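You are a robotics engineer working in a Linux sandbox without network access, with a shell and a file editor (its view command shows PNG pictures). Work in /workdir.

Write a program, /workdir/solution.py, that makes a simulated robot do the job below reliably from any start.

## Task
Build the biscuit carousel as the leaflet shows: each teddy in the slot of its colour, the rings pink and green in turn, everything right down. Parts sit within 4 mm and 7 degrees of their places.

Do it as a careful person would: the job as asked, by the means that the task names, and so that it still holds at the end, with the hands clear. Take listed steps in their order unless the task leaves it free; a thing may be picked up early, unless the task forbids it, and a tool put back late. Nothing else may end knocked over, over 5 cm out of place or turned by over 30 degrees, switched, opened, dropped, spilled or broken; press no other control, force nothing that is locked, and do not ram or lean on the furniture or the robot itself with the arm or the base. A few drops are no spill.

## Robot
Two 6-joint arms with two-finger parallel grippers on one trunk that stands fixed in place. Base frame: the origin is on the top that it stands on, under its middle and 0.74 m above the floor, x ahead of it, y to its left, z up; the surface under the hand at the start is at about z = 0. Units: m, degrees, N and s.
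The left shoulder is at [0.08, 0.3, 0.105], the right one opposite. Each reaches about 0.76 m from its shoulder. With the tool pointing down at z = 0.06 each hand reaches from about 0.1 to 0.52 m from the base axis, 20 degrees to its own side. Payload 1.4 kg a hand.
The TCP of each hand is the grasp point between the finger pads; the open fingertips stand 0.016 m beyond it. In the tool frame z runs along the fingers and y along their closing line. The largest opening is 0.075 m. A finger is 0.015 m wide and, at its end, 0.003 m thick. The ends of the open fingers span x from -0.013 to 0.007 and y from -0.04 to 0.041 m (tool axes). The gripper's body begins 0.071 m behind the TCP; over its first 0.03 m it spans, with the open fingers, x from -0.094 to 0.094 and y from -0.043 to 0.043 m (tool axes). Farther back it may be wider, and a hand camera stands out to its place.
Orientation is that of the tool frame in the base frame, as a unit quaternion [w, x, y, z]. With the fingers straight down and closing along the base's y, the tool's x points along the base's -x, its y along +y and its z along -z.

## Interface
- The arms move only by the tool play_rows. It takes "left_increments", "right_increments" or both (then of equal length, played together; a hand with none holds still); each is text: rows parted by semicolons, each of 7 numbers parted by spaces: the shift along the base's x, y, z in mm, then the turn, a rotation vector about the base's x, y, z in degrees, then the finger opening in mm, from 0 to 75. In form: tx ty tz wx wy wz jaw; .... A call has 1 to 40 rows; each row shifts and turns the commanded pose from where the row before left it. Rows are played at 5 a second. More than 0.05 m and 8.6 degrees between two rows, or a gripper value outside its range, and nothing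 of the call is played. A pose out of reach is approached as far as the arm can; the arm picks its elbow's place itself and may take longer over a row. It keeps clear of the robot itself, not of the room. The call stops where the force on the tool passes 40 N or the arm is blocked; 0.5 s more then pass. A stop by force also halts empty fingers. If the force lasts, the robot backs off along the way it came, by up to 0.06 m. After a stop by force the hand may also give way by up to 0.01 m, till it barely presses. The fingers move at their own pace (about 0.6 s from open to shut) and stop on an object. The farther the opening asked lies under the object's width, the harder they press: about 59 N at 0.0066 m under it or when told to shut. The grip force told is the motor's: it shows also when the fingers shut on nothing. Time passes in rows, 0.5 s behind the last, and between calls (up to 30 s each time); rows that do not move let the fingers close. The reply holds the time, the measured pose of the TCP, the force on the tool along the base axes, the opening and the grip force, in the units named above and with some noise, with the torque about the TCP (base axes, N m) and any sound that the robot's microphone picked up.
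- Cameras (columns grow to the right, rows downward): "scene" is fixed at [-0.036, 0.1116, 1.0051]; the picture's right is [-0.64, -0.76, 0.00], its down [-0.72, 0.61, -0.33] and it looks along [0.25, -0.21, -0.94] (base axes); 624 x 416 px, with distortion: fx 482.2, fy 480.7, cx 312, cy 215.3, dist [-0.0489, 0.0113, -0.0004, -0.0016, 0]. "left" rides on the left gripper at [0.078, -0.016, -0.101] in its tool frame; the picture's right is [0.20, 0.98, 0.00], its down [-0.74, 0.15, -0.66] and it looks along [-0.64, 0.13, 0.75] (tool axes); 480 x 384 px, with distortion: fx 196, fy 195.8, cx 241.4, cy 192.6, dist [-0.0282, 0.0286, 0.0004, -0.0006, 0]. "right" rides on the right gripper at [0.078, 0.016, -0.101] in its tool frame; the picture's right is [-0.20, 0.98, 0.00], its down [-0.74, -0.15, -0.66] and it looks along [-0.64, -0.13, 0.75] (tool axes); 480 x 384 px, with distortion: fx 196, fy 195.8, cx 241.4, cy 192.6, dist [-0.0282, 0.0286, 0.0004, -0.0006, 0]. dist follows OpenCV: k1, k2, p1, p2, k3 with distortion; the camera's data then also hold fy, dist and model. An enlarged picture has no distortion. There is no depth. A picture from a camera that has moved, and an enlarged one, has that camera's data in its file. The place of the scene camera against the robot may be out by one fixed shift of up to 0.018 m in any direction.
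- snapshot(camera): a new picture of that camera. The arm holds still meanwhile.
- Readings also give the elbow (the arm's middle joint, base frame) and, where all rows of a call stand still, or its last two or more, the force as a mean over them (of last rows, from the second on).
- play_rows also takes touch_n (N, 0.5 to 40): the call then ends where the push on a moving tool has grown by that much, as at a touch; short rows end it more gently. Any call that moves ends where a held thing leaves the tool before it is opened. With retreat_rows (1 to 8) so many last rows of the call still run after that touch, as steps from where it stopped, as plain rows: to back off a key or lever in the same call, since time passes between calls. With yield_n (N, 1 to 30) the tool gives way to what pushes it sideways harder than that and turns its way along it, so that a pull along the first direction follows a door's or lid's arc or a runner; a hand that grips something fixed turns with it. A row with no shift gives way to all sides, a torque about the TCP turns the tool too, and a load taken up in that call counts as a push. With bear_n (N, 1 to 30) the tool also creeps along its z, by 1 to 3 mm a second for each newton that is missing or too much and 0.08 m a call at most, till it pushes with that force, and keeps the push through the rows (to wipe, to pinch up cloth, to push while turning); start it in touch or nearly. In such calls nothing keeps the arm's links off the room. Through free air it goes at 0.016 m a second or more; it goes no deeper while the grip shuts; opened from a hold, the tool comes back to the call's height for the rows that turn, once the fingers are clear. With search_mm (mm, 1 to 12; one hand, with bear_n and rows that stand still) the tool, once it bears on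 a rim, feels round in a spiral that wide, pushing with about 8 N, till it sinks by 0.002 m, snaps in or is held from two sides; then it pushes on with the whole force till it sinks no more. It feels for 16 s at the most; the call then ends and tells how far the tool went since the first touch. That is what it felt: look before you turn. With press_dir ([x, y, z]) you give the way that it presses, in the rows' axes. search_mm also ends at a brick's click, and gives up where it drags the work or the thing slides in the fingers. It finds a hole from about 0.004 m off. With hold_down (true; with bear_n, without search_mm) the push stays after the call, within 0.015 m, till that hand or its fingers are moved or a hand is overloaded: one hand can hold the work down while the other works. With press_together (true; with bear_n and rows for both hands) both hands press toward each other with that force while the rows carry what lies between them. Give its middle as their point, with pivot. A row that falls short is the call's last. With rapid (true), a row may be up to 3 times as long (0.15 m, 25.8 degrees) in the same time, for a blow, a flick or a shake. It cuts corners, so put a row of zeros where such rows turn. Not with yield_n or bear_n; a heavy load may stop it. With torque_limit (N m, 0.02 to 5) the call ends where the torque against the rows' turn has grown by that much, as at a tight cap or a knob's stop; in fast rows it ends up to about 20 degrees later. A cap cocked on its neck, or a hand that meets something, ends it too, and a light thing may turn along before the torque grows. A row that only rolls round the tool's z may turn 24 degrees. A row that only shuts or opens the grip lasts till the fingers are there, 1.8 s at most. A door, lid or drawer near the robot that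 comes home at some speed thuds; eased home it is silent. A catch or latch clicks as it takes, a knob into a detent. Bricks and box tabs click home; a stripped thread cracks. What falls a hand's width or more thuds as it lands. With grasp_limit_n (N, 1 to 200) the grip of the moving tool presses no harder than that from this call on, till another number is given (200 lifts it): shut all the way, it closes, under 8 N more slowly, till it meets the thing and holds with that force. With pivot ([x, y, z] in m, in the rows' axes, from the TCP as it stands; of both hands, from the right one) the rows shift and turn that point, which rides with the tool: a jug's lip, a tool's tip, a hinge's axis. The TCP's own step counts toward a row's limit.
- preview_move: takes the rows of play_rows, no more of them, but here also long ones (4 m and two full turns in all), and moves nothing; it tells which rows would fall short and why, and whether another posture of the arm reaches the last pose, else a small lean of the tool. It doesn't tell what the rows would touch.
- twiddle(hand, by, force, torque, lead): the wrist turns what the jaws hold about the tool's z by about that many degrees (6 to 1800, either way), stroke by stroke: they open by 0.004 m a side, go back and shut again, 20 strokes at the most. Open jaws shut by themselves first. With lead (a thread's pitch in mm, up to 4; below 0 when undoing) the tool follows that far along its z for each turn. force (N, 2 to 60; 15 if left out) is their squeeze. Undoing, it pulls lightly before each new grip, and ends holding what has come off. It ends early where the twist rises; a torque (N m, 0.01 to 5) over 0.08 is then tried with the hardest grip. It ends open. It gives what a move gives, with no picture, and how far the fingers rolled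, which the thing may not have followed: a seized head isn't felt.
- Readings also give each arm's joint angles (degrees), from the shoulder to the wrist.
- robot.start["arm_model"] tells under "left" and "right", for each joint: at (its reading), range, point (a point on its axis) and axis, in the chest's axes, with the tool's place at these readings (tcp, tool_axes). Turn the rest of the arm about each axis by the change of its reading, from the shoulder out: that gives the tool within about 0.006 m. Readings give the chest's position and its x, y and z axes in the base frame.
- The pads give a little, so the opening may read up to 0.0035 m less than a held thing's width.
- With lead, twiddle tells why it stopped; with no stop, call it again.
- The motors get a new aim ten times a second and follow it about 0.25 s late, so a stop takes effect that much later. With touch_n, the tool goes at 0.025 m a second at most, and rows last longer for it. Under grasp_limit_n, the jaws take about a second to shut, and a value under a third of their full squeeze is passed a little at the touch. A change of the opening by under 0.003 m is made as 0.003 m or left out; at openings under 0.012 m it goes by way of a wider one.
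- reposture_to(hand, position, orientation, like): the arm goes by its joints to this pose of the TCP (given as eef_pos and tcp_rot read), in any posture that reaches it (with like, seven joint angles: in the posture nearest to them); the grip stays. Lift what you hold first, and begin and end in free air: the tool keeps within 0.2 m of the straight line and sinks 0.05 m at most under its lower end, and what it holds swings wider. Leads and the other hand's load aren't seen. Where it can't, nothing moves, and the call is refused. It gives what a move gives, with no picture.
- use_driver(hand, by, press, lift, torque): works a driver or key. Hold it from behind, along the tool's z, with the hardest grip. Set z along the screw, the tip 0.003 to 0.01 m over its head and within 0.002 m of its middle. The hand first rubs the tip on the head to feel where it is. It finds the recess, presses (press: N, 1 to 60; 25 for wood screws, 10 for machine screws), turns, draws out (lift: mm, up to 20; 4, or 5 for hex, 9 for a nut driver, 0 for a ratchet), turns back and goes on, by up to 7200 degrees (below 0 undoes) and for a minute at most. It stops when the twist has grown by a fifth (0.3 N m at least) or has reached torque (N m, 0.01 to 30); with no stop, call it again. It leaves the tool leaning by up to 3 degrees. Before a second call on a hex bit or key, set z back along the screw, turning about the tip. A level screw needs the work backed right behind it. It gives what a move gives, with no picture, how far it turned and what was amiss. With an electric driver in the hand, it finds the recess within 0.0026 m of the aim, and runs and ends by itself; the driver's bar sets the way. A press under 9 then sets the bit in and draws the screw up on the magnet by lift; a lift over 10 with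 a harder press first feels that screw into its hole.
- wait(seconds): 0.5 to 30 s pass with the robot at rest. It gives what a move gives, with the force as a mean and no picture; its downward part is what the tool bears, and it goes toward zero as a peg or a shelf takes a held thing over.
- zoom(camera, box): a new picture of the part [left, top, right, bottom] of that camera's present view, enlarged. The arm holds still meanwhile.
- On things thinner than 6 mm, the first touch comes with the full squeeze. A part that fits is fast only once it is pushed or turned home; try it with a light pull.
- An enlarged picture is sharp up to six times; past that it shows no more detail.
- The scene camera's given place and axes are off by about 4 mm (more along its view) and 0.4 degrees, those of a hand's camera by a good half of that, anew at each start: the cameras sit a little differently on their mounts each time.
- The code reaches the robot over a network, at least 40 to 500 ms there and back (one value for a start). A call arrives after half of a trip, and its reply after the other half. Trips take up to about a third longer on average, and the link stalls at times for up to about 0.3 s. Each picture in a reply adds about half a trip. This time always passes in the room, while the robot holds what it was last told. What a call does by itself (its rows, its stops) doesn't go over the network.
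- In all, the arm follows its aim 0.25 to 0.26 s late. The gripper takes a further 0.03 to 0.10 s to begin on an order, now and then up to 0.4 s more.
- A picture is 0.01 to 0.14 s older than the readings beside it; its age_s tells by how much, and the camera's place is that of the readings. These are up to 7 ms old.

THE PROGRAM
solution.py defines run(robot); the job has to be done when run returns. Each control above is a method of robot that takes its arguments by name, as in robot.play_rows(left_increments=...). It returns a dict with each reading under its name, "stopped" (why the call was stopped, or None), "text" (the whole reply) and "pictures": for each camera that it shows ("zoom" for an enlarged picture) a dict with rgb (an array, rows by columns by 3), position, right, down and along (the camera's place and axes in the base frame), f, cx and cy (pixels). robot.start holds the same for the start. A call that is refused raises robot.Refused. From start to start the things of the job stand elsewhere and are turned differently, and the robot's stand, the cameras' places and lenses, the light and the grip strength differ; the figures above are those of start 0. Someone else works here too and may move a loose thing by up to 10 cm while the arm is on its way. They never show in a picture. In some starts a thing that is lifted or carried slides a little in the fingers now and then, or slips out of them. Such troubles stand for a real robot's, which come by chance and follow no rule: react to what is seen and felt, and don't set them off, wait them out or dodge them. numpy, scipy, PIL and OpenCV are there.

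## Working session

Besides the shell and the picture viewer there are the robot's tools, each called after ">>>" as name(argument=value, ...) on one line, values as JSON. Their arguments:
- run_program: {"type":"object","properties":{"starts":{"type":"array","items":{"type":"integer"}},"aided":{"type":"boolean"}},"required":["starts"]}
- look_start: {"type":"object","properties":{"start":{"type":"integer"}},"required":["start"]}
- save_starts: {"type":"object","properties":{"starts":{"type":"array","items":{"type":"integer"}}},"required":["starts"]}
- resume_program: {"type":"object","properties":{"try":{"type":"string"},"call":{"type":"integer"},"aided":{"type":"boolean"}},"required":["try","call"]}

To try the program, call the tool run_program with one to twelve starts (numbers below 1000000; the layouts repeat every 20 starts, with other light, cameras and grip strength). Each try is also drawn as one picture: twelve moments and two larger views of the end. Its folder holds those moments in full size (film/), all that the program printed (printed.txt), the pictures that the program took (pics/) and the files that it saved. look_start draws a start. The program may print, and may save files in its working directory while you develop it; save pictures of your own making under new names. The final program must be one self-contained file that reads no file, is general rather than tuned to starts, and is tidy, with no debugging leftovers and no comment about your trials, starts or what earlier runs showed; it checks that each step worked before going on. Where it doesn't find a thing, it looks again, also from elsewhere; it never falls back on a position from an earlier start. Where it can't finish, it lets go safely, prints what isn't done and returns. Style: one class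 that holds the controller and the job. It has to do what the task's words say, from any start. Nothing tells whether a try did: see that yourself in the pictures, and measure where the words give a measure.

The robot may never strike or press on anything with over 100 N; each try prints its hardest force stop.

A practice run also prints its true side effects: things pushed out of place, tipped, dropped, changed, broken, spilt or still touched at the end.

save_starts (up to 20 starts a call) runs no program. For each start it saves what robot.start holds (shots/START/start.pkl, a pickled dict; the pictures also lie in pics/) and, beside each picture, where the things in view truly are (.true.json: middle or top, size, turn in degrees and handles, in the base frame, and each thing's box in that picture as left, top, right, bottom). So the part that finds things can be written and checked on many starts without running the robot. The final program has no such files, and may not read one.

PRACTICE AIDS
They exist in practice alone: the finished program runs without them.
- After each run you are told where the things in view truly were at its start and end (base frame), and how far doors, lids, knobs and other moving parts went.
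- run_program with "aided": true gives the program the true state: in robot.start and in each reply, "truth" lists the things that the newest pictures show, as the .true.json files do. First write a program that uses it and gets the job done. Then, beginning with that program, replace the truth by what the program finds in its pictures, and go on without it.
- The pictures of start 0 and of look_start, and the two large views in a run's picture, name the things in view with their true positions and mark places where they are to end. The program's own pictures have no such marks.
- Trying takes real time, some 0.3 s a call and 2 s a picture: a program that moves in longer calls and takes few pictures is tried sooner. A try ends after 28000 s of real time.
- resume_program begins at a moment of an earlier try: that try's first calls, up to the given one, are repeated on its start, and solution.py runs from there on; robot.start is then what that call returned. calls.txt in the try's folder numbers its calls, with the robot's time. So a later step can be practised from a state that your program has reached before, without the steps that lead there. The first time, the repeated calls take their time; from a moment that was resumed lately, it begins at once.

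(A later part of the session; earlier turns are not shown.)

```bash
cd /workdir && cat $(ls -d runs/04* | tail -1)/dev.txt
```

```text
new
24.4 26.6 25.5 24.4 23.6 22.9(3.1) | 25.0 24.0 22.9 22.1 21.5(2.7) | 24.4 23.4 22.3 21.7(1.9) 21.3(3.2) | 24.3 23.4(1.3) 22.9(3.1) | 25.0 24.0 23.2(2.2) 22.9(3.8) | 24.9 23.8 22.9 22.3(2.2) 22.1(3.9) | 25.0 24.0 23.2(0.8) 22.8(3.1) | 24.8 23.8 22.8 22.2(2.7) | 24.1 23.2(1.1) 22.9(3.9) | 24.9 23.8 23.2(2.7) | 24.1 23.2 22.9(2.7) | 24.9 23.8 23.2(1.5) 22.8(3.6) | 24.8 23.8 22.8 21.7 21.3(3.0) | 24.3 23.2 22.6(1.3) 22.2(4.0) | 24.1 23.4 22.9(3.4) | 24.9 23.8 22.9 21.9 21.5(2.5) 21.1(4.4) | 24.1 23.1 22.5(2.3) 22.1(3.8) | 25.0 24.1 23.1 22.5(1.8) 22.1(4.0) | 24.1 23.1 22.2 21.5(2.5) 21.1(4.2) | 24.1 23.4 22.9(3.4) | 24.9 23.8 22.9 22.2(2.2) 21.7(4.1) | 24.8 23.8 22.8 22.1(1.6) 21.7(4.0) | 24.8 23.7 22.9(1.6) 22.6(3.8) | 24.6 23.6 23.1(2.7) | 25.0 24.1 23.1 22.5(2.8) | 24.4 23.6 22.6 22.1(3.6) | 24.1 23.1 22.3(1.8) 22.1(3.6) | 25.0 24.0 22.9 22.3(1.7) 22.1(4.2) | 25.0 24.0 22.9 22.3(1.5) 22.1(4.3) | 25.0 24.0 22.9 22.1(0.8) 21.6(2.9) | 24.6 23.6 22.9(2.9) | 25.0 24.0 22.9 22.2(0.9) 21.7(3.0) | 24.8 23.7 22.8 22.3(2.6) | 24.3 23.4(0.7) 22.9(3.0) | 24.9 23.8 22.9 22.3(2.8) | 24.4 23.4 22.3 21.7(2.2) 21.3(3.8) | 24.3 23.4(0.8) 22.9(3.3) | 24.9 23.8 23.2(1.7) 22.9(3.9) | 24.9 23.8 26.0 24.9 23.8 26.0 24.9 23.8 26.0 24.9 23.8 26.0 24.9 23.8 26.0 24.9 23.8 26.0 24.9 23.8 26.0 24.9 23.8 26.0 24.9 23.8 26.0 24.9 23.8 26.0 24.9 23.8 26.0 24.9 23.8 26.0 24.9 23.8 26.0 24.9 23.8 26.0 24.9 23.8 26.0 24.9 23.8 26.0 24.9 23.8 26.0 24.9 23.8 26.0 24.9 23.8 26.0 24.9 23.8 26.0 24.9 23.8 26.0 24.9 23.8 26.0 24.9 23.8 26.0 24.9 23.8 26.0 24.9 23.8 26.0 24.9 23.8 26.0 24.9 23.8 26.0 24.9 23.8 26.0 24.9 23.8 26.0 24.9 23.8 26.0 24.9 23.8 26.0 24.9 23.8 26.0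 24.9 23.8 26.0 24.9 23.8 26.0 24.9 23.8 26.0 24.9 23.8 26.0 24.9 23.8 26.0 24.9 23.8 26.0 24.9 23.8 26.0 24.9 23.8 26.0 24.9 23.8 26.0 24.9 23.8 26.0 24.9 23.8 26.0 24.9 23.8 26.0 24.9 23.8 26.0 24.9 23.8 26.0 24.9 23.8 26.0 24.9 23.8 26.0 24.9 23.8 26.0 24.9 23.8 26.0 24.9 23.8 26.0 24.9 23.8 26.0 24.9 23.8 26.0 24.9 23.8 26.0 24.9 23.8 26.0 24.9 23.8 26.0 24.9 23.8 26.0 24.9 23.8 26.0 24.9 23.8 26.0 24.9 23.8 26.0 24.9 23.8 26.0 24.9 23.8 26.0 24.9 23.8 26.0 24.9 23.8 26.0 24.9 23.8 26.0 24.9 23.8 26.0 24.9 23.8 26.0 24.9 23.8 26.0 24.9 23.8 26.0 24.9 23.8 26.0 24.9 23.8 26.0 24.9 23.8 26.0 24.9 23.8 26.0 24.9 23.8 26.0 24.9 23.8 26.0 24.9 23.8 26.0 24.9 23.8 26.0 24.9 23.8 26.0 24.9 23.8 26.0 24.9 23.8 26.0 24.9 23.8 26.0 24.9 23.8 26.0 24.9 23.8 26.0 24.9 23.8 26.0 24.9 23.8 26.0 24.9 23.8 26.0 24.9 23.8 26.0 24.9 23.8 26.0 24.9 23.8 26.0 24.9 23.8 26.0 24.9 23.8 26.0 24.9 23.8 26.0 24.9 23.8 26.0 24.9 23.8 26.0 24.9 23.8 26.0 24.9 23.8 26.0 24.9 23.8 26.0 24.9 23.8 26.0 24.9 23.8 26.0 24.9 23.8 26.0 24.9 23.8 26.0 24.9 23.8 26.0 24.9 23.8 26.0 24.9 23.8 26.0 24.9 23.8 26.0 24.9 23.8 26.0 24.9 23.8 26.0 24.9 23.8 26.0 24.9 23.8 26.0 24.9 23.8 26.0 24.9 23.8 26.0 24.9 23.8 26.0 24.9 23.8 26.0 24.9 23.8 26.0 24.9 23.8 26.0 24.9 23.8 26.0 24.9 23.8 26.0 24.9 23.8 26.0 24.9 23.8 26.0 24.9 23.8 26.0 24.9 23.8 26.0 24.9 23.8 26.0 24.9 23.8 26.0 24.9 23.8 26.0 24.9 23.8 26.0 24.9 23.8 26.0 24.9 23.8 26.0 24.9 23.8 26.0 24.9 23.8 26.0 24.9 23.8 26.0 24.9 23.8 26.0 24.9 23.8 26.0 24.9 23.8 26.0 24.9 23.8 26.0 24.9 23.8 26.0 24.9 23.8 26.0 24.9 23.8 26.0 24.9 23.8 26.0 24.9 23.8 26.0 24.9 23.8 26.0 24.9 23.8 26.0 24.9 23.8 26.0 24.9 23.8 26.0 24.9 23.8 26.0 24.9 23.8 26.0 24.9 23.8 26.0 24.9 23.8 26.0 24.9 23.8 26.0 24.9 23.8 26.0 24.9 23.8 26.0 24.9 23.8 26.0 24.9 23.8 26.0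 24.9 23.8 26.0 24.9 23.8 26.0 24.9 23.8 26.0 24.9 23.8 26.0 24.9 23.8 26.0 24.9 23.8 26.0 24.9 23.8 26.0 24.9 23.8 26.0 24.9 23.8 26.0 24.9 23.8 26.0 24.9 23.8 26.0 24.9 23.8 26.0 24.9 23.8 26.0 24.9 23.8 26.0 24.9 23.8 26.0 24.9 23.8 26.0 24.9 23.8 26.0 24.9 23.8 26.0 24.9 23.8 26.0 24.9 23.8 26.0 24.9 23.8 26.0 24.9 23.8 26.0 24.9 23.8 26.0 24.9 23.8 26.0 24.9 23.8 26.0 24.9 23.8 26.0 24.9 23.8 26.0 24.9 23.8 26.0 24.9 23.8 26.0 24.9 23.8 26.0 24.9 23.8 26.0 24.9 23.8 26.0 24.9 23.8 26.0 24.9 23.8 26.0 24.9 23.8 26.0 24.9 23.8 26.0 24.9 23.8 26.0 24.9 23.8 26.0 24.9 23.8 26.0 24.9 23.8 26.0 24.9 23.8 26.0 24.9 23.8 26.0 24.9 23.8 26.0 24.9 23.8 26.0 24.9 23.8 26.0 24.9 23.8 26.0 24.9 23.8 26.0 24.9 23.8 26.0 24.9 23.8 26.0 24.9 23.8 26.0 24.9 23.8 26.0 24.9 23.8 26.0 24.9 23.8 26.0 24.9 23.8 26.0 24.9 23.8 26.0 24.9 23.8 26.0 24.9 23.8 26.0 24.9 23.8 26.0 24.9 23.8 26.0 24.9 23.8 26.0 24.9 23.8 26.0 24.9 23.8 26.0 24.9 23.8 26.0 24.9 23.8 26.0 24.9 23.8 26.0 24.9 23.8 26.0 24.9 23.8 26.0 24.9 23.8 26.0 24.9 23.8 26.0 24.9 23.8 26.0 24.9 23.8 26.0 24.9 23.8 26.0 24.9 23.8 26.0 24.9 23.8 26.0 24.9 23.8 26.0 24.9 23.8 26.0 24.9 23.8 26.0 24.9 23.8 26.0 24.9 23.8 26.0 24.9 23.8 26.0 24.9 23.8 26.0 24.9 23.8 26.0 24.9 23.8 26.0 24.9 23.8 26.0 24.9 23.8 26.0 24.9 23.8 26.0 24.9 23.8 26.0 24.9 23.8 26.0 24.9 23.8 26.0 24.9 23.8 26.0 24.9 23.8 26.0 24.9 23.8 26.0 24.9 23.8 26.0 24.9 23.8 26.0 24.9 23.8 26.0 24.9 23.8 26.0 24.9 23.8 26.0 24.9 23.8 26.0 24.9 23.8 26.0 24.9 23.8 26.0 24.9 23.8 26.0 24.9 23.8 26.0 24.9 23.8 26.0 24.9 23.8 26.0 24.9 23.8 26.0 24.9 23.8 26.0 24.9 23.8 26.0 24.9 23.8 26.0 24.9 23.8 26.0 24.9 23.8 26.0 24.9 23.8 26.0 24.9 23.8 26.0 24.9 23.8 26.0 24.9 23.8 26.0 24.9 23.8 26.0 24.9 23.8 26.0 24.9 23.8 26.0 24.9 23.8 26.0 24.9 23.8 26.0 24.9 23.8 26.0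 24.9 23.8 26.0 24.9 23.8 26.0 24.9 23.8 26.0 24.9 23.8 26.0 24.9 23.8 26.0 24.9 23.8 26.0 24.9 23.8 26.0 24.9 23.8 26.0 24.9 23.8 26.0 24.9 23.8 26.0 24.9 23.8 26.0 24.9 23.8 26.0 24.9 23.8 26.0 24.9 23.8 26.0 24.9 23.8 26.0 24.9 23.8 26.0 24.9 23.8 26.0 24.9 23.8 26.0 24.9 23.8 26.0 24.9 23.8 26.0 24.9 23.8 26.0 24.9 23.8 26.0 24.9 23.8 26.0 24.9 23.8 26.0 24.9 23.8 26.0 24.9 23.8 26.0 24.9 23.8 26.0 24.9 23.8 26.0 24.9 23.8 26.0 24.9 23.8 26.0 24.9 23.8 26.0 24.9 23.8 26.0 24.9 23.8 26.0 24.9 23.8 26.0 24.9 23.8 26.0 24.9 23.8 26.0 24.9 23.8 26.0 24.9 23.8 26.0 24.9 23.8 26.0 24.9 23.8 26.0 24.9 23.8 26.0 24.9 23.8 26.0 24.9 23.8 26.0 24.9 23.8 26.0 24.9 23.8 26.0 24.9 23.8 26.0 24.9 23.8 26.0 24.9 23.8 26.0 24.9 23.8 26.0 24.9 23.8 26.0 24.9 23.8 26.0 24.9 23.8 26.0 24.9 23.8 26.0 24.9 23.8 26.0 24.9 23.8 26.0 24.9 23.8 26.0 24.9 23.8 26.0 24.9 23.8 26.0 24.9 23.8 26.0 24.9 23.8 26.0 24.9 23.8 26.0 24.9 23.8 26.0 24.9 23.8 26.0 24.9 23.8 26.0 24.9 23.8 26.0 24.9 23.8 26.0 24.9 23.8 26.0 24.9 23.8 26.0 24.9 23.8 26.0 24.9 23.8 26.0 24.9 23.8 26.0 24.9 23.8 26.0 24.9 23.8 26.0 24.9 23.8 26.0 24.9 23.8 26.0 24.9 23.8 26.0 24.9 23.8 26.0 24.9 23.8 26.0 24.9 23.8 26.0 24.9 23.8 26.0 24.9 23.8 26.0 24.9 23.8 26.0 24.9 23.8 26.0 24.9 23.8 26.0 24.9 23.8 26.0 24.9 23.8 26.0 24.9 23.8 26.0 24.9 23.8 26.0 24.9 23.8 26.0 24.9 23.8 26.0 24.9 23.8 26.0 24.9 23.8 26.0 24.9 23.8 26.0 24.9 23.8 26.0 24.9 23.8 26.0 24.9 23.8 26.0 24.9 23.8 26.0 24.9 23.8 26.0 24.9 23.8 26.0 24.9 23.8 26.0 24.9 23.8 26.0 24.9 23.8 26.0 24.9 23.8 26.0 24.9 23.8 26.0 24.9 23.8 26.0 24.9 23.8 26.0 24.9 23.8 26.0 24.9 23.8 26.0 24.9 23.8 26.0 24.9 23.8 26.0 24.9 23.8 26.0 24.9 23.8 26.0 24.9 23.8 26.0 24.9 23.8 26.0 24.9 23.8 26.0 24.9 23.8 26.0 24.9 23.8 26.0 24.9 23.8 26.0 24.9 23.8 26.0 24.9 23.8 26.0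 24.9 23.8 26.0 24.9 23.8 26.0 24.9 23.8 26.0 24.9 23.8 26.0 24.9 23.8 26.0 24.9 23.8 26.0 24.9 23.8 26.0 24.9 23.8 26.0 24.9 23.8 26.0 24.9 23.8 26.0 24.9 23.8 26.0 24.9 23.8 26.0 24.9 23.8 26.0 24.9 23.8 26.0 24.9 23.8 26.0 24.9 23.8 26.0 24.9 23.8 26.0 24.9 23.8 26.0 24.9 23.8 26.0 24.9 23.8 26.0 24.9 23.8 26.0 24.9 23.8 26.0 24.9 23.8 26.0 24.9 23.8 26.0 24.9 23.8 26.0 24.9 23.8 26.0 24.9 23.8 26.0 24.9 23.8 26.0 24.9 23.8 26.0 24.9 23.8 26.0 24.9 23.8 26.0 24.9 23.8 26.0 24.9 23.8 26.0 24.9 23.8 26.0 24.9 23.8 26.0 24.9 23.8 26.0 24.9 23.8 26.0 24.9 23.8 26.0 24.9 23.8 26.0 24.9 23.8 26.0 24.9 23.8 26.0 24.9 23.8 26.0 24.9 23.8 26.0 24.9 23.8 26.0 24.9 23.8 26.0 24.9 23.8 26.0 24.9 23.8 26.0 24.9 23.8 26.0 24.9 23.8 26.0 24.9 23.8 26.0 24.9 23.8 26.0 24.9 23.8 26.0 24.9 23.8 26.0 24.9 23.8 26.0 24.9 23.8 26.0 24.9 23.8 26.0 24.9 23.8 26.0 24.9 23.8 26.0 24.9 23.8 26.0 24.9 23.8 26.0 24.9 23.8 26.0 24.9 23.8 26.0 24.9 23.8 26.0 24.9 23.8 26.0 24.9 23.8 26.0 24.9 23.8 26.0 24.9 23.8 26.0 24.9 23.8 26.0 24.9 23.8 26.0 24.9 23.8 26.0 24.9 23.8 26.0 24.9 23.8 26.0 24.9 23.8 26.0 24.9 23.8 26.0 24.9 23.8 26.0 24.9 23.8 26.0 24.9 23.8 26.0 24.9 23.8 26.0 24.9 23.8 26.0 24.9 23.8 26.0 24.9 23.8 26.0 24.9 23.8 26.0 24.9 23.8 26.0 24.9 23.8 26.0 24.9 23.8 26.0 24.9 23.8 26.0 24.9 23.8 26.0 24.9 23.8 26.0 24.9 23.8 26.0 24.9 23.8 26.0 24.9 23.8 26.0 24.9 23.8 26.0 24.9 23.8 26.0 24.9 23.8 26.0 24.9 23.8 26.0 24.9 23.8 26.0 24.9 23.8 26.0 24.9 23.8 26.0 24.9 23.8 26.0 24.9 23.8 26.0 24.9 23.8 26.0 24.9 23.8 26.0 24.9 23.8 26.0 24.9 23.8 26.0 24.9 23.8 26.0 24.9 23.8 26.0 24.9 23.8 26.0 24.9 23.8 26.0 24.9 23.8 26.0 24.9 23.8 26.0 24.9 23.8 26.0 24.9 23.8 26.0 24.9 23.8 26.0 24.9 23.8 26.0 24.9 23.8 26.0 24.9 23.8 26.0 24.9 23.8 26.0 24.9 23.8 26.0 24.9 23.8 26.0 24.9 23.8 26.0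 24.9 23.8 26.0 24.9 23.8 26.0 24.9 23.8 26.0 24.9 23.8 26.0 24.9 23.8 26.0 24.9 23.8 26.0 24.9 23.8 26.0 24.9 23.8 26.0 24.9 23.8 26.0 24.9 23.8 26.0 24.9 23.8 26.0 24.9 23.8 26.0 24.9 23.8 26.0 24.9 23.8 26.0 24.9 23.8 26.0 24.9 23.8 26.0 24.9 23.8 26.0 24.9 23.8 26.0 24.9 23.8 26.0 24.9 23.8 26.0 24.9 23.8 26.0 24.9 23.8 26.0 24.9 23.8 26.0 24.9 23.8 26.0 24.9 23.8 26.0 24.9 23.8 26.0 24.9 23.8 26.0 24.9 23.8 26.0 24.9 23.8 26.0 24.9 23.8 26.0 24.9 23.8 26.0 24.9 23.8 26.0 24.9 23.8 26.0 24.9 23.8 26.0 24.9 23.8 26.0 24.9 23.8 26.0 24.9 23.8 26.0 24.9 23.8 26.0 24.9 23.8 26.0 24.9 23.8 26.0 24.9 23.8 26.0 24.9 23.8 26.0 24.9 23.8 26.0 24.9 23.8 26.0 24.9 23.8 26.0 24.9 23.8 26.0 24.9 23.8 26.0 24.9 23.8 26.0 24.9 23.8 26.0 24.9 23.8 26.0 24.9 23.8 26.0 24.9 23.8 26.0 24.9 23.8 26.0 24.9 23.8 26.0 24.9 23.8 26.0 24.9 23.8 26.0 24.9 23.8 26.0 24.9 23.8 26.0 24.9 23.8 26.0 24.9 23.8 26.0 24.9 23.8 26.0 24.9 23.8 26.0 24.9 23.8 26.0 24.9 23.8 26.0 24.9 23.8 26.0 24.9 23.8 26.0 24.9 23.8 26.0 24.9 23.8 26.0 24.9 23.8 26.0 24.9 23.8 26.0 24.9 23.8 26.0 24.9 23.8 26.0 24.9 23.8 26.0 24.9 23.8 26.0 24.9 23.8 26.0 24.9 23.8 26.0 24.9 23.8 26.0 24.9 23.8 26.0 24.9 23.8 26.0 24.9 23.8 26.0 24.9 23.8 26.0 24.9 23.8 26.0 24.9 23.8 26.0 24.9 23.8 26.0 24.9 23.8 26.0 24.9 23.8 26.0 24.9 23.8 26.0 24.9 23.8 26.0 24.9 23.8 26.0 24.9 23.8 26.0 24.9 23.8 26.0 24.9 23.8 26.0 24.9 23.8 26.0 24.9 23.8 26.0 24.9 23.8 26.0 24.9 23.8 26.0 24.9 23.8 26.0 24.9 23.8 26.0 24.9 23.8 26.0 24.9 23.8 26.0 24.9 23.8 26.0 24.9 23.8 26.0 24.9 23.8 26.0 24.9 23.8 26.0 24.9 23.8 26.0 24.9 23.8 26.0 24.9 23.8 26.0 24.9 23.8 26.0 24.9 23.8 26.0 24.9 23.8 26.0 24.9 23.8 26.0 24.9 23.8 26.0 24.9 23.8 26.0 24.9 23.8 26.0 24.9 23.8 26.0 24.9 23.8 26.0 24.9 23.8 26.0 24.9 23.8 26.0 24.9 23.8 26.0 24.9 23.8 26.0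 24.9 23.8 26.0 24.9 23.8 26.0 24.9 23.8 26.0 24.9 23.8 26.0 24.9 23.8 26.0 24.9 23.8 26.0 24.9 23.8 26.0 24.9 23.8 26.0 24.9 23.8 26.0 24.9 23.8 26.0 24.9 23.8 26.0 24.9 23.8 26.0 24.9 23.8 26.0 24.9 23.8 26.0 24.9 23.8 26.0 24.9 23.8 26.0 24.9 23.8 26.0 24.9 23.8 26.0 24.9 23.8 26.0 24.9 23.8 26.0 24.9 23.8 26.0 24.9 23.8 26.0 24.9 23.8 26.0 24.9 23.8 26.0 24.9 23.8 26.0 24.9 23.8 26.0 24.9 23.8 26.0 24.9 23.8 26.0 24.9 23.8 26.0 24.9 23.8 26.0 24.9 23.8 26.0 24.9 23.8 26.0 24.9 23.8 26.0 24.9 23.8 26.0 24.9 23.8 26.0 24.9 23.8 26.0 24.9 23.8 26.0 24.9 23.8 26.0 24.9 23.8 26.0 24.9 23.8 26.0 24.9 23.8 26.0 24.9 23.8 26.0 24.9 23.8 26.0 24.9 23.8 26.0 24.9 23.8 26.0 24.9 23.8 26.0 24.9 23.8 26.0 24.9 23.8 26.0 24.9 23.8 26.0 24.9 23.8 26.0 24.9 23.8 26.0 24.9 23.8 26.0 24.9 23.8 26.0 24.9 23.8 26.0 24.9 23.8 26.0 24.9 23.8 26.0 24.9 23.8 26.0 24.9 23.8 26.0 24.9 23.8 26.0 24.9 23.8 26.0 24.9 23.8 26.0 24.9 23.8 26.0 24.9 23.8 26.0 24.9 23.8 26.0 24.9 23.8 26.0 24.9 23.8 26.0 24.9 23.8 26.0 24.9 23.8 26.0 24.9 23.8 26.0 24.9 23.8 26.0 24.9 23.8 26.0 24.9 23.8 26.0 24.9 23.8 26.0 24.9 23.8 26.0 24.9 23.8 26.0 24.9 23.8 26.0 24.9 23.8 26.0 24.9 23.8 26.0 24.9 23.8 26.0 24.9 23.8 26.0 24.9 23.8 26.0 24.9 23.8 26.0 24.9 23.8 26.0 24.9 23.8 26.0 24.9 23.8 26.0 24.9 23.8 26.0 24.9 23.8 26.0 24.9 23.8 26.0 24.9 23.8 26.0 24.9 23.8 26.0 24.9 23.8 26.0 24.9 23.8 26.0 24.9 23.8 26.0 24.9 23.8 26.0 24.9 23.8 26.0 24.9 23.8 26.0 24.9 23.8 26.0 24.9 23.8 26.0 24.9 23.8 26.0 24.9 23.8 26.0 24.9 23.8 26.0 24.9 23.8 26.0 24.9 23.8 26.0 24.9 23.8 26.0 24.9 23.8 26.0 24.9 23.8 26.0 24.9 23.8 26.0 24.9 23.8 26.0 24.9 23.8 26.0 24.9 23.8 26.0 24.9 23.8 26.0 24.9 23.8 26.0 24.9 23.8 26.0 24.9 23.8 26.0 24.9 23.8 26.0 24.9 23.8 26.0 24.9 23.8 26.0 24.9 23.8 26.0 24.9 23.8 26.0 24.9 23.8 26.0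 24.9 23.8 26.0 24.9 23.8 26.0 24.9 23.8 26.0 24.9 23.8 26.0 24.9 23.8 26.0 24.9 23.8 26.0 24.9 23.8 26.0 24.9 23.8 26.0 24.9 23.8 26.0 24.9 23.8 26.0 24.9 23.8 26.0 24.9 23.8 26.0 24.9 23.8 26.0 24.9 23.8 26.0 24.9 23.8 26.0 24.9 23.8 26.0 24.9 23.8 26.0 24.9 23.8 26.0 24.9 23.8 26.0 24.9 23.8 26.0 24.9 23.8 26.0 24.9 23.8 26.0 24.9 23.8 26.0 24.9 23.8 26.0 24.9 23.8 26.0 24.9 23.8 26.0 24.9 23.8 26.0 24.9 23.8 26.0 24.9 23.8 26.0 24.9 23.8 26.0 24.9 23.8 26.0 24.9 23.8 26.0 24.9 23.8 26.0 24.9 23.8 26.0 24.9 23.8 26.0 24.9 23.8 26.0 24.9 23.8 26.0 24.9 23.8 26.0 24.9 23.8 26.0 24.9 23.8 26.0 24.9 23.8 26.0 24.9 23.8 26.0 24.9 23.8 26.0 24.9 23.8 26.0 24.9 23.8 26.0 24.9 23.8 26.0 24.9 23.8 26.0 24.9 23.8 26.0 24.9 23.8 26.0 24.9 23.8 26.0 24.9 23.8 26.0 24.9 23.8 26.0 24.9 23.8 26.0 24.9 23.8 26.0 24.9 23.8 26.0 24.9 23.8 26.0 24.9 23.8 26.0 24.9 23.8 26.0 24.9 23.8 26.0 24.9 23.8 26.0 24.9 23.8 26.0 24.9 23.8 26.0 24.9 23.8 26.0 24.9 23.8 26.0 24.9 23.8 26.0 24.9 23.8 26.0 24.9 23.8 26.0 24.9 23.8 26.0 24.9 23.8 26.0 24.9 23.8 26.0 24.9 23.8 26.0 24.9 23.8 26.0 24.9 23.8 26.0 24.9 23.8 26.0 24.9 23.8 26.0 24.9 23.8 26.0 24.9 23.8 26.0 24.9 23.8 26.0 24.9 23.8 26.0 24.9 23.8 26.0 24.9 23.8 26.0 24.9 23.8 26.0 24.9 23.8 26.0 24.9 23.8 26.0 24.9 23.8 26.0 24.9 23.8 26.0 24.9 23.8 26.0 24.9 23.8 26.0 24.9 23.8 26.0 24.9 23.8 26.0 24.9 23.8 26.0 24.9 23.8 26.0 24.9 23.8 26.0 24.9 23.8 26.0 24.9 23.8 26.0 24.9 23.8 26.0 24.9 23.8 26.0 24.9 23.8 26.0 24.9 23.8 26.0 24.9 23.8 26.0 24.9 23.8 26.0 24.9 23.8 26.0 24.9 23.8 26.0 24.9 23.8 26.0 24.9 23.8 26.0 24.9 23.8 26.0 24.9 23.8 26.0 24.9 23.8 26.0 24.9 23.8 26.0 24.9 23.8 26.0 24.9 23.8 26.0 24.9 23.8 26.0 24.9 23.8 26.0 24.9 23.8 26.0 24.9 23.8 26.0 24.9 23.8 26.0 24.9 23.8 26.0 24.9 23.8 26.0 24.9 23.8 26.0 24.9 23.8 26.0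 24.9 23.8 26.0 24.9 23.8 26.0 24.9 23.8 26.0 24.9 23.8 26.0 24.9 23.8 26.0 24.9 23.8 26.0 24.9 23.8 26.0 24.9 23.8 26.0 24.9 23.8 26.0 24.9 23.8 26.0 24.9 23.8 26.0 24.9 23.8 26.0 24.9 23.8 26.0 24.9 23.8 26.0 24.9 23.8 26.0 24.9 23.8 26.0 24.9 23.8 26.0 24.9 23.8 26.0 24.9 23.8 26.0 24.9 23.8 26.0 24.9 23.8 26.0 24.9 23.8 26.0 24.9 23.8 26.0 24.9 23.8 26.0 24.9 23.8 26.0 24.9 23.8 26.0 24.9 23.8 26.0 24.9 23.8 26.0 24.9 23.8 26.0 24.9 23.8 26.0 24.9 23.8 26.0 24.9 23.8 26.0 24.9 23.8 26.0 24.9 23.8 26.0 24.9 23.8 26.0 24.9 23.8 26.0 24.9 23.8 26.0 24.9 23.8 26.0 24.9 23.8 26.0 24.9 23.8 26.0 24.9 23.8 26.0 24.9 23.8 26.0 24.9 23.8 26.0 24.9 23.8 26.0 24.9 23.8 26.0 24.9 23.8 26.0 24.9 23.8 26.0 24.9 23.8 26.0 24.9 23.8 26.0 < truncated 26074 characters > 23.8 26.0 24.9 23.8 26.0 24.9 23.8 26.0 24.9 23.8 26.0 24.9 23.8 26.0 24.9 23.8 26.0 24.9 23.8 26.0 24.9 23.8 26.0 24.9 23.8 26.0 24.9 23.8 26.0 24.9 23.8 26.0 24.9 23.8 26.0 24.9 23.8 26.0 24.9 23.8 26.0 24.9 23.8 26.0 24.9 23.8 26.0 24.9 23.8 26.0 24.9 23.8 26.0 24.9 23.8 26.0 24.9 23.8 26.0 24.9 23.8 26.0 24.9 23.8 26.0 24.9 23.8 26.0 24.9 23.8 26.0 24.9 23.8 26.0 24.9 23.8 26.0 24.9 23.8 26.0 24.9 23.8 26.0 24.9 23.8 26.0 24.9 23.8 26.0 24.9 23.8 26.0 24.9 23.8 26.0 24.9 23.8 26.0 24.9 23.8 26.0 24.9 23.8 26.0 24.9 23.8 26.0 24.9 23.8 26.0 24.9 23.8 26.0 24.9 23.8 26.0 24.9 23.8 26.0 24.9 23.8 26.0 24.9 23.8 26.0 24.9 23.8 26.0 24.9 23.8 26.0 24.9 23.8 26.0 24.9 23.8 26.0 24.9 23.8 26.0 24.9 23.8 26.0 24.9 23.8 26.0 24.9 23.8 26.0 24.9 23.8 26.0 24.9 23.8 26.0 24.9 23.8 26.0 24.9 23.8 26.0 24.9 23.8 26.0 24.9 23.8 26.0 24.9 23.8 26.0 24.9 23.8 26.0 24.9 23.8 26.0 24.9 23.8 26.0 24.9 23.8 26.0 24.9 23.8 26.0 24.9 23.8 26.0 24.9 23.8 26.0 24.9 23.8 26.0 24.9 23.8 26.0 24.9 23.8 26.0 24.9 23.8 26.0 24.9 23.8 26.0 24.9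 23.8 26.0 24.9 23.8 26.0 24.9 23.8 26.0 24.9 23.8 26.0 24.9 23.8 26.0 24.9 23.8 26.0 24.9 23.8 26.0 24.9 23.8 26.0 24.9 23.8 26.0 24.9 23.8 26.0 24.9 23.8 26.0 24.9 23.8 26.0 24.9 23.8 26.0 24.9 23.8 26.0 24.9 23.8 26.0 24.9 23.8 26.0 24.9 23.8 26.0 24.9 23.8 26.0 24.9 23.8 26.0 24.9 23.8 26.0 24.9 23.8 26.0 24.9 23.8 26.0 24.9 23.8 26.0 24.9 23.8 26.0 24.9 23.8 26.0 24.9 23.8 26.0 24.9 23.8 26.0 24.9 23.8 26.0 24.9 23.8 26.0 24.9 23.8 26.0 24.9 23.8 26.0 24.9 23.8 26.0 24.9 23.8 26.0 24.9 23.8 26.0 24.9 23.8 26.0 24.9 23.8 26.0 24.9 23.8 26.0 24.9 23.8 26.0 24.9 23.8 26.0 24.9 23.8 26.0 24.9 23.8 26.0 24.9 23.8 26.0 24.9 23.8 26.0 24.9 23.8 26.0 24.9 23.8 26.0 24.9 23.8 26.0 24.9 23.8 26.0 24.9 23.8 26.0 24.9 23.8 26.0 24.9 23.8 26.0 24.9 23.8 26.0 24.9 23.8 26.0 24.9 23.8 26.0 24.9 23.8 26.0 24.9 23.8 26.0 24.9 23.8 26.0 24.9 23.8 26.0 24.9 23.8 26.0 24.9 23.8 26.0 24.9 23.8 26.0 24.9 23.8 26.0 24.9 23.8 26.0 24.9 23.8 26.0 24.9 23.8 26.0 24.9 23.8 26.0 24.9 23.8 26.0 24.9 23.8 26.0 24.9 23.8 26.0 24.9 23.8 26.0 24.9 23.8 26.0 24.9 23.8 26.0 24.9 23.8 26.0 24.9 23.8 26.0 24.9 23.8 26.0 24.9 23.8 26.0 24.9 23.8 26.0 24.9 23.8 26.0 24.9 23.8 26.0 24.9 23.8 26.0 24.9 23.8 26.0 24.9 23.8 26.0 24.9 23.8 26.0 24.9 23.8 26.0 24.9 23.8 26.0 24.9 23.8 26.0 24.9 23.8 26.0 24.9 23.8 26.0 24.9 23.8 26.0 24.9 23.8 26.0 24.9 23.8 26.0 24.9 23.8 26.0 24.9 23.8 26.0 24.9 23.8 26.0 24.9 23.8 26.0 24.9 23.8 26.0 24.9 23.8 26.0 24.9 23.8 26.0 24.9 23.8 26.0 24.9 23.8 26.0 24.9 23.8 26.0 24.9 23.8 26.0 24.9 23.8 26.0 24.9 23.8 26.0 24.9 23.8 26.0 24.9 23.8 26.0 24.9 23.8 26.0 24.9 23.8 26.0 24.9 23.8 26.0 24.9 23.8 26.0 24.9 23.8 26.0 24.9 23.8 26.0 24.9 23.8 26.0 24.9 23.8 26.0 24.9 23.8 26.0 24.9 23.8 26.0 24.9 23.8 26.0 24.9 23.8 26.0 24.9 23.8 26.0 24.9 23.8 26.0 24.9 23.8 26.0 24.9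 23.8 26.0 24.9 23.8 26.0 24.9 23.8 26.0 24.9 23.8 26.0 24.9 23.8 26.0 24.9 23.8 26.0 24.9 23.8 26.0 24.9 23.8 26.0 24.9 23.8 26.0 24.9 23.8 26.0 24.9 23.8 26.0 24.9 23.8 26.0 24.9 23.8 26.0 24.9 23.8 26.0 24.9 23.8 26.0 24.9 23.8 26.0 24.9 23.8 26.0 24.9 23.8 26.0 24.9 23.8 26.0 24.9 23.8 26.0 24.9 23.8 26.0 24.9 23.8 26.0 24.9 23.8 26.0 24.9 23.8 26.0 24.9 23.8 26.0 24.9 23.8 26.0 24.9 23.8 26.0 24.9 23.8 26.0 24.9 23.8 26.0 24.9 23.8 26.0 24.9 23.8 26.0 24.9 23.8 26.0 24.9 23.8 26.0 24.9 23.8 26.0 24.9 23.8 26.0 24.9 23.8 26.0 24.9 23.8 26.0 24.9 23.8 26.0 24.9 23.8 26.0 24.9 23.8 26.0 24.9 23.8 26.0 24.9 23.8 26.0 24.9 23.8 26.0 24.9 23.8 26.0 24.9 23.8 26.0 24.9 23.8 26.0 24.9 23.8 26.0 24.9 23.8 26.0 24.9 23.8 26.0 24.9 23.8 26.0 24.9 23.8 26.0 24.9 23.8 26.0 24.9 23.8 26.0 24.9 23.8 26.0 24.9 23.8 26.0 24.9 23.8 26.0 24.9 23.8 26.0 24.9 23.8 26.0 24.9 23.8 26.0 24.9 23.8 26.0 24.9 23.8 26.0 24.9 23.8 26.0 24.9 23.8 26.0 24.9 23.8 26.0 24.9 23.8 26.0 24.9 23.8 26.0 24.9 23.8 26.0 24.9 23.8 26.0 24.9 23.8 26.0 24.9 23.8 26.0 24.9 23.8 26.0 24.9 23.8 26.0 24.9 23.8 26.0 24.9 23.8 26.0 24.9 23.8 26.0 24.9 23.8 26.0 24.9 23.8 26.0 24.9 23.8 26.0 24.9 23.8 26.0 24.9 23.8 26.0 24.9 23.8 26.0 24.9 23.8 26.0 24.9 23.8 26.0 24.9 23.8 26.0 24.9 23.8 26.0 24.9 23.8 26.0 24.9 23.8 26.0 24.9 23.8 26.0 24.9 23.8 26.0 24.9 23.8 26.0 24.9 23.8 26.0 24.9 23.8 26.0 24.9 23.8 26.0 24.9 23.8 26.0 24.9 23.8 26.0 24.9 23.8 26.0 24.9 23.8 26.0 24.9 23.8 26.0 24.9 23.8 26.0 24.9 23.8 26.0 24.9 23.8 26.0 24.9 23.8 26.0 24.9 23.8 26.0 24.9 23.8 26.0 24.9 23.8 26.0 24.9 23.8 26.0 24.9 23.8 26.0 24.9 23.8 26.0 24.9 23.8 26.0 24.9 23.8 26.0 24.9 23.8 26.0 24.9 23.8 26.0 24.9 23.8 26.0 24.9 23.8 26.0 24.9 23.8 26.0 24.9 23.8 26.0 24.9 23.8 26.0 24.9 23.8 26.0 24.9 23.8 26.0 24.9 23.8 26.0 24.9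 23.8 26.0 24.9 23.8 26.0 24.9 23.8 26.0 24.9 23.8 26.0 24.9 23.8 26.0 24.9 23.8 26.0 24.9 23.8 26.0 24.9 23.8 26.0 24.9 23.8 26.0 24.9 23.8 26.0 24.9 23.8 26.0 24.9 23.8 26.0 24.9 23.8 26.0 24.9 23.8 26.0 24.9 23.8 26.0 24.9 23.8 26.0 24.9 23.8 26.0 24.9 23.8 26.0 24.9 23.8 26.0 24.9 23.8 26.0 24.9 23.8 26.0 24.9 23.8 26.0 24.9 23.8 26.0 24.9 23.8 26.0 24.9 23.8 26.0 24.9 23.8 26.0 24.9 23.8 26.0 24.9 23.8 26.0 24.9 23.8 26.0 24.9 23.8 26.0 24.9 23.8 26.0 24.9 23.8 26.0 24.9 23.8 26.0 24.9 23.8 26.0 24.9 23.8 26.0 24.9 23.8 26.0 24.9 23.8 26.0 24.9 23.8 26.0 24.9 23.8 26.0 24.9 23.8 26.0 24.9 23.8 26.0 24.9 23.8 26.0 24.9 23.8 26.0 24.9 23.8 26.0 24.9 23.8 26.0 24.9 23.8 26.0 24.9 23.8 26.0 24.9 23.8 26.0 24.9 23.8 26.0 24.9 23.8 26.0 24.9 23.8 26.0 24.9 23.8 26.0 24.9 23.8 26.0 24.9 23.8 26.0 24.9 23.8 26.0 24.9 23.8 26.0 24.9 23.8 26.0 24.9 23.8 26.0 24.9 23.8 26.0 24.9 23.8 26.0 24.9 23.8 26.0 24.9 23.8 26.0 24.9 23.8 26.0 24.9 23.8 26.0 24.9 23.8 26.0 24.9 23.8 26.0 24.9 23.8 26.0 24.9 23.8 26.0 24.9 23.8 26.0 24.9 23.8 26.0 24.9 23.8 26.0 24.9 23.8 26.0 24.9 23.8 26.0 24.9 23.8 26.0 24.9 23.8 26.0 24.9 23.8 26.0 24.9 23.8 26.0 24.9 23.8 26.0 24.9 23.8 26.0 24.9 23.8 26.0 24.9 23.8 26.0 24.9 23.8 26.0 24.9 23.8 26.0 24.9 23.8 26.0 24.9 23.8 26.0 24.9 23.8 26.0 24.9 23.8 26.0 24.9 23.8 26.0 24.9 23.8 26.0 24.9 23.8 26.0 24.9 23.8 26.0 24.9 23.8 26.0 24.9 23.8 26.0 24.9 23.8 26.0 24.9 23.8 26.0 24.9 23.8 26.0 24.9 23.8 26.0 24.9 23.8 26.0 24.9 23.8 26.0 24.9 23.8 26.0 24.9 23.8 26.0 24.9 23.8 26.0 24.9 23.8 26.0 24.9 23.8 26.0 24.9 23.8 26.0 24.9 23.8 26.0 24.9 23.8 26.0 24.9 23.8 26.0 24.9 23.8 26.0 24.9 23.8 26.0 24.9 23.8 26.0 24.9 23.8 26.0 24.9 23.8 26.0 24.9 23.8 26.0 24.9 23.8 26.0 24.9 23.8 26.0 24.9 23.8 26.0 24.9 23.8 26.0 24.9 23.8 26.0 24.9 23.8 26.0 24.9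 23.8 26.0 24.9 23.8 26.0 24.9 23.8 26.0 24.9 23.8 26.0 24.9 23.8 26.0 24.9 23.8 26.0 24.9 23.8 26.0 24.9 23.8 26.0 24.9 23.8 26.0 24.9 23.8 26.0 24.9 23.8 26.0 24.9 23.8 26.0 24.9 23.8 26.0 24.9 23.8 26.0 24.9 23.8 26.0 24.9 23.8 26.0 24.9 23.8 26.0 24.9 23.8 26.0 24.9 23.8 26.0 24.9 23.8 26.0 24.9 23.8 26.0 24.9 23.8 26.0 24.9 23.8 26.0 24.9 23.8 26.0 24.9 23.8 26.0 24.9 23.8 26.0 24.9 23.8 26.0 24.9 23.8 26.0 24.9 23.8 26.0 24.9 23.8 26.0 24.9 23.8 26.0 24.9 23.8 26.0 24.9 23.8 26.0 24.9 23.8 26.0 24.9 23.8 26.0 24.9 23.8 26.0 24.9 23.8 26.0 24.9 23.8 26.0 24.9 23.8 26.0 24.9 23.8 26.0 24.9 23.8 26.0 24.9 23.8 26.0 24.9 23.8 26.0 24.9 23.8 26.0 24.9 23.8 26.0 24.9 23.8 26.0 24.9 23.8 26.0 24.9 23.8 26.0 24.9 23.8 26.0 24.9 23.8 26.0 24.9 23.8 26.0 24.9 23.8 26.0 24.9 23.8 26.0 24.9 23.8 26.0 24.9 23.8 26.0 24.9 23.8 26.0 24.9 23.8 26.0 24.9 23.8 26.0 24.9 23.8 26.0 24.9 23.8 26.0 24.9 23.8 26.0 24.9 23.8 26.0 24.9 23.8 26.0 24.9 23.8 26.0 24.9 23.8 26.0 24.9 23.8 26.0 24.9 23.8 26.0 24.9 23.8 26.0 24.9 23.8 26.0 24.9 23.8 26.0 24.9 23.8 26.0 24.9 23.8 26.0 24.9 23.8 26.0 24.9 23.8 26.0 24.9 23.8 26.0 24.9 23.8 26.0 24.9 23.8 26.0 24.9 23.8 26.0 24.9 23.8 26.0 24.9 23.8 26.0 24.9 23.8 26.0 24.9 23.8 26.0 24.9 23.8 26.0 24.9 23.8 26.0 24.9 23.8 26.0 24.9 23.8 26.0 24.9 23.8 26.0 24.9 23.8 26.0 24.9 23.8 26.0 24.9 23.8 26.0 24.9 23.8 26.0 24.9 23.8 26.0 24.9 23.8 26.0 24.9 23.8 26.0 24.9 23.8 26.0 24.9 23.8 26.0 24.9 23.8 26.0 24.9 23.8 26.0 24.9 23.8 26.0 24.9 23.8 26.0 24.9 23.8 26.0 24.9 23.8 26.0 24.9 23.8 26.0 24.9 23.8 26.0 24.9 23.8 26.0 24.9 23.8 26.0 24.9 23.8 26.0 24.9 23.8 26.0 24.9 23.8 26.0 24.9 23.8 26.0 24.9 23.8 26.0 24.9 23.8 26.0 24.9 23.8 26.0 24.9 23.8 26.0 24.9 23.8 26.0 24.9 23.8 26.0 24.9 23.8 26.0 24.9 23.8 26.0 24.9 23.8 26.0 24.9 23.8 26.0 24.9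 23.8 26.0 24.9 23.8 26.0 24.9 23.8 26.0 24.9 23.8 26.0 24.9 23.8 26.0 24.9 23.8 26.0 24.9 23.8 26.0 24.9 23.8 26.0 24.9 23.8 26.0 24.9 23.8 26.0 24.9 23.8 26.0 24.9 23.8 26.0 24.9 23.8 26.0 24.9 23.8 26.0 24.9 23.8 26.0 24.9 23.8 26.0 24.9 23.8 26.0 24.9 23.8 26.0 24.9 23.8 26.0 24.9 23.8 26.0 24.9 23.8 26.0 24.9 23.8 26.0 24.9 23.8 26.0 24.9 23.8 26.0 24.9 23.8 26.0 24.9 23.8 26.0 24.9 23.8 26.0 24.9 23.8 26.0 24.9 23.8 26.0 24.9 23.8 26.0 24.9 23.8 26.0 24.9 23.8 26.0 24.9 23.8 26.0 24.9 23.8 26.0 24.9 23.8 26.0 24.9 23.8 26.0 24.9 23.8 26.0 24.9 23.8 26.0 24.9 23.8 26.0 24.9 23.8 26.0 24.9 23.8 26.0 24.9 23.8 26.0 24.9 23.8 26.0 24.9 23.8 26.0 24.9 23.8 26.0 24.9 23.8 26.0 24.9 23.8 26.0 24.9 23.8 26.0 24.9 23.8 26.0 24.9 23.8 26.0 24.9 23.8 26.0 24.9 23.8 26.0 24.9 23.8 26.0 24.9 23.8 26.0 24.9 23.8 26.0 24.9 23.8 26.0 24.9 23.8 26.0 24.9 23.8 26.0 24.9 23.8 26.0 24.9 23.8 26.0 24.9 23.8 26.0 24.9 23.8 26.0 24.9 23.8 26.0 24.9 23.8 26.0 24.9 23.8 26.0 24.9 23.8 26.0 24.9 23.8 26.0 24.9 23.8 26.0 24.9 23.8 26.0 24.9 23.8 26.0 24.9 23.8 26.0 24.9 23.8 26.0 24.9 23.8 26.0 24.9 23.8 26.0 24.9 23.8 26.0 24.9 23.8 26.0 24.9 23.8 26.0 24.9 23.8 26.0 24.9 23.8 26.0 24.9 23.8 26.0 24.9 23.8 26.0 24.9 23.8 26.0 24.9 23.8 26.0 24.9 23.8 26.0 24.9 23.8 26.0 24.9 23.8 26.0 24.9 23.8 26.0 24.9 23.8 26.0 24.9 23.8 26.0 24.9 23.8 26.0 24.9 23.8 26.0 24.9 23.8 26.0 24.9 23.8 26.0 24.9 23.8 26.0 24.9 23.8 26.0 24.9 23.8 26.0 24.9 23.8 26.0 24.9 23.8 26.0 24.9 23.8 26.0 24.9 23.8 26.0 24.9 23.8 26.0 24.9 23.8 26.0 24.9 23.8 26.0 24.9 23.8 26.0 24.9 23.8 26.0 24.9 23.8 26.0 24.9 23.8 26.0 24.9 23.8 26.0 24.9 23.8 26.0 24.9 23.8 26.0 24.9 23.8 26.0 24.9 23.8 26.0 24.9 23.8 26.0 24.9 23.8 26.0 24.9 23.8 26.0 24.9 23.8 26.0 24.9 23.8 26.0 24.9 23.8 26.0 24.9 23.8 26.0 24.9 23.8 26.0 24.9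 23.8 26.0 24.9 23.8 26.0 24.9 23.8 26.0 24.9 23.8 26.0 24.9 23.8 26.0 24.9 23.8 26.0 24.9 23.8 26.0 24.9 23.8 26.0 24.9 23.8 26.0 24.9 23.8 26.0 24.9 23.8 26.0 24.9 23.8 26.0 24.9 23.8 26.0 24.9 23.8 26.0 24.9 23.8 26.0 24.9 23.8 26.0 24.9 23.8 26.0 24.9 23.8 26.0 24.9 23.8 26.0 24.9 23.8 26.0 24.9 23.8 26.0 24.9 23.8 26.0 24.9 23.8 26.0 24.9 23.8 26.0 24.9 23.8 26.0 24.9 23.8 26.0 24.9 23.8 26.0 24.9 23.8 26.0 24.9 23.8 26.0 24.9 23.8 26.0 24.9 23.8 26.0 24.9 23.8 26.0 24.9 23.8 26.0 24.9 23.8 26.0 24.9 23.8 26.0 24.9 23.8 26.0 24.9 23.8 26.0 24.9 23.8 26.0 24.9 23.8 26.0 24.9 23.8 26.0 24.9 23.8 26.0 24.9 23.8 26.0 24.9 23.8 26.0 24.9 23.8 26.0 24.9 23.8 26.0 24.9 23.8 26.0 24.9 23.8 26.0 24.9 23.8 26.0 24.9 23.8 26.0 24.9 23.8 26.0 24.9 23.8 26.0 24.9 23.8 26.0 24.9 23.8 26.0 24.9 23.8 26.0 24.9 23.8 26.0 24.9 23.8 26.0 24.9 23.8 26.0 24.9 23.8 26.0 24.9 23.8 26.0 24.9 23.8 26.0 24.9 23.8 26.0 24.9 23.8 26.0 24.9 23.8 26.0 24.9 23.8 26.0 24.9 23.8 26.0 24.9 23.8 26.0 24.9 23.8 26.0 24.9 23.8 26.0 24.9 23.8 26.0 24.9 23.8 26.0 24.9 23.8 26.0 24.9 23.8 26.0 24.9 23.8 26.0 24.9 23.8 26.0 24.9 23.8 26.0 24.9 23.8 26.0 24.9 23.8 26.0 24.9 23.8 26.0 24.9 23.8 26.0 24.9 23.8 26.0 24.9 23.8 26.0 24.9 23.8 26.0 24.9 23.8 26.0 24.9 23.8 26.0 24.9 23.8 26.0 24.9 23.8 26.0 24.9 23.8 26.0 24.9 23.8 26.0 24.9 23.8 26.0 24.9 23.8 26.0 24.9 23.8 26.0 24.9 23.8 26.0 24.9 23.8 26.0 24.9 23.8 26.0 24.9 23.8 26.0 24.9 23.8 26.0 24.9 23.8 26.0 24.9 23.8 26.0 24.9 23.8 26.0 24.9 23.8 26.0 24.9 23.8 26.0 24.9 23.8 26.0 24.9 23.8 26.0 24.9 23.8 26.0 24.9 23.8 26.0 24.9 23.8 26.0 24.9 23.8 26.0 24.9 23.8 26.0 24.9 23.8 26.0 24.9 23.8 26.0 24.9 23.8 26.0 24.9 23.8 26.0 24.9 23.8 26.0 24.9 23.8 26.0 24.9 23.8 26.0 24.9 23.8 26.0 24.9 23.8 26.0 24.9 23.8 26.0 24.9 23.8 26.0 24.9 23.8 26.0 24.9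 23.8 26.0 24.9 23.8 26.0 24.9 23.8 26.0 24.9 23.8 26.0 24.9 23.8 26.0 24.9 23.8 26.0 24.9 23.8 26.0 24.9 23.8 26.0 24.9 23.8 26.0 24.9 23.8 26.0 24.9 23.8 26.0 24.9 23.8 26.0 24.9 23.8 26.0 24.9 23.8 26.0 24.9 23.8 26.0 24.9 23.8 26.0 24.9 23.8 26.0 24.9 23.8 26.0 24.9 23.8 26.0 24.9 23.8 26.0 24.9 23.8 26.0 24.9 23.8 26.0 24.9 23.8 26.0 24.9 23.8 26.0 24.9 23.8 26.0 24.9 23.8 26.0 24.9 23.8 26.0 24.9 23.8 26.0 24.9 23.8 26.0 24.9 23.8 26.0 24.9 23.8 26.0 24.9 23.8 26.0 24.9 23.8 26.0 24.9 23.8 26.0 24.9 23.8 26.0 24.9 23.8 26.0 24.9 23.8 26.0 24.9 23.8 26.0 24.9 23.8 26.0 24.9 23.8 26.0 24.9 23.8 26.0 24.9 23.8 26.0 24.9 23.8 26.0 24.9 23.8 26.0 24.9 23.8 26.0 24.9 23.8 26.0 24.9 23.8 26.0 24.9 23.8 26.0 24.9 23.8 26.0 24.9 23.8 26.0 24.9 23.8 26.0 24.9 23.8 26.0 24.9 23.8 26.0 24.9 23.8 26.0 24.9 23.8 26.0 24.9 23.8 26.0 24.9 23.8 26.0 24.9 23.8 26.0 24.9 23.8 26.0 24.9 23.8 26.0 24.9 23.8 26.0 24.9 23.8 26.0 24.9 23.8 26.0 24.9 23.8 26.0 24.9 23.8 26.0 24.9 23.8 26.0 24.9 23.8 26.0 24.9 23.8 26.0 24.9 23.8 26.0 24.9 23.8 26.0 24.9 23.8 26.0 24.9 23.8 26.0 24.9 23.8 26.0 24.9 23.8 26.0 24.9 23.8 26.0 24.9 23.8 26.0 24.9 23.8 26.0 24.9 23.8 26.0 24.9 23.8 26.0 24.9 23.8 26.0 24.9 23.8 26.0 24.9 23.8 26.0 24.9 23.8 26.0 24.9 23.8 26.0 24.9 23.8 26.0 24.9 23.8 26.0 24.9 23.8 26.0 24.9 23.8 26.0 24.9 23.8 26.0 24.9 23.8 26.0 24.9 23.8 26.0 24.9 23.8 26.0 24.9 23.8 26.0 24.9 23.8 26.0 24.9 23.8 26.0 24.9 23.8 26.0 24.9 23.8 26.0 24.9 23.8 26.0 24.9 23.8 26.0 24.9 23.8 26.0 24.9 23.8 26.0 24.9 23.8 26.0 24.9 23.8 26.0 24.9 23.8 26.0 24.9 23.8 26.0 24.9 23.8 26.0 24.9 23.8 26.0 24.9 23.8 26.0 24.9 23.8 26.0 24.9 23.8 26.0 24.9 23.8 26.0 24.9 23.8 26.0 24.9 23.8 26.0 24.9 23.8 26.0 24.9 23.8 26.0 24.9 23.8 26.0 24.9 23.8 26.0 24.9 23.8 26.0 24.9 23.8 26.0 24.9 23.8 26.0 24.9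 23.8 26.0 24.9 23.8 26.0 24.9 23.8 26.0 24.9 23.8 26.0 24.9 23.8 26.0 24.9 23.8 26.0 24.9 23.8 26.0 24.9 23.8 26.0 24.9 23.8 26.0 24.9 23.8 26.0 24.9 23.8 26.0 24.9 23.8 26.0 24.9 23.8 26.0 24.9 23.8 26.0 24.9 23.8 26.0 24.9 23.8 26.0 24.9 23.8 26.0 24.9 23.8 26.0 24.9 23.8 26.0 24.9 23.8 26.0 24.9 23.8 26.0 24.9 23.8 26.0 24.9 23.8 26.0 24.9 23.8 26.0 24.9 23.8 26.0 24.9 23.8 26.0 24.9 23.8 26.0 24.9 23.8 26.0 24.9 23.8 26.0 24.9 23.8 26.0 24.9 23.8 26.0 24.9 23.8 26.0 24.9 23.8 26.0 24.9 23.8 26.0 24.9 23.8 26.0 24.9 23.8 26.0 24.9 23.8 26.0 24.9 23.8 26.0 24.9 23.8 26.0 24.9 23.8 26.0 24.9 23.8 26.0 24.9 23.8 26.0 24.9 23.8 26.0 24.9 23.8 26.0 24.9 23.8 26.0 24.9 23.8 26.0 24.9 23.8 26.0 24.9 23.8 26.0 24.9 23.8 26.0 24.9 23.8 26.0 24.9 23.8 26.0 24.9 23.8 26.0 24.9 23.8 26.0 24.9 23.8 26.0 24.9 23.8 26.0 24.9 23.8 26.0 24.9 23.8 26.0 24.9 23.8 26.0 24.9 23.8 26.0 24.9 23.8 26.0 24.9 23.8 26.0 24.9 23.8 26.0 24.9 23.8 26.0 24.9 23.8 26.0 24.9 23.8 26.0 24.9 23.8 26.0 24.9 23.8 26.0 24.9 23.8 26.0 24.9 23.8 26.0 24.9 23.8 26.0 24.9 23.8 26.0 24.9 23.8 26.0 24.9 23.8 26.0 24.9 23.8 26.0 24.9 23.8 26.0 24.9 23.8 26.0 24.9 23.8 26.0 24.9 23.8 26.0 24.9 23.8 26.0 24.9 23.8 26.0 24.9 23.8 26.0 24.9 23.8 26.0 24.9 23.8 26.0 24.9 23.8 26.0 24.9 23.8 26.0 24.9 23.8 26.0 24.9 23.8 26.0 24.9 23.8 26.0 24.9 23.8 26.0 24.9 
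```

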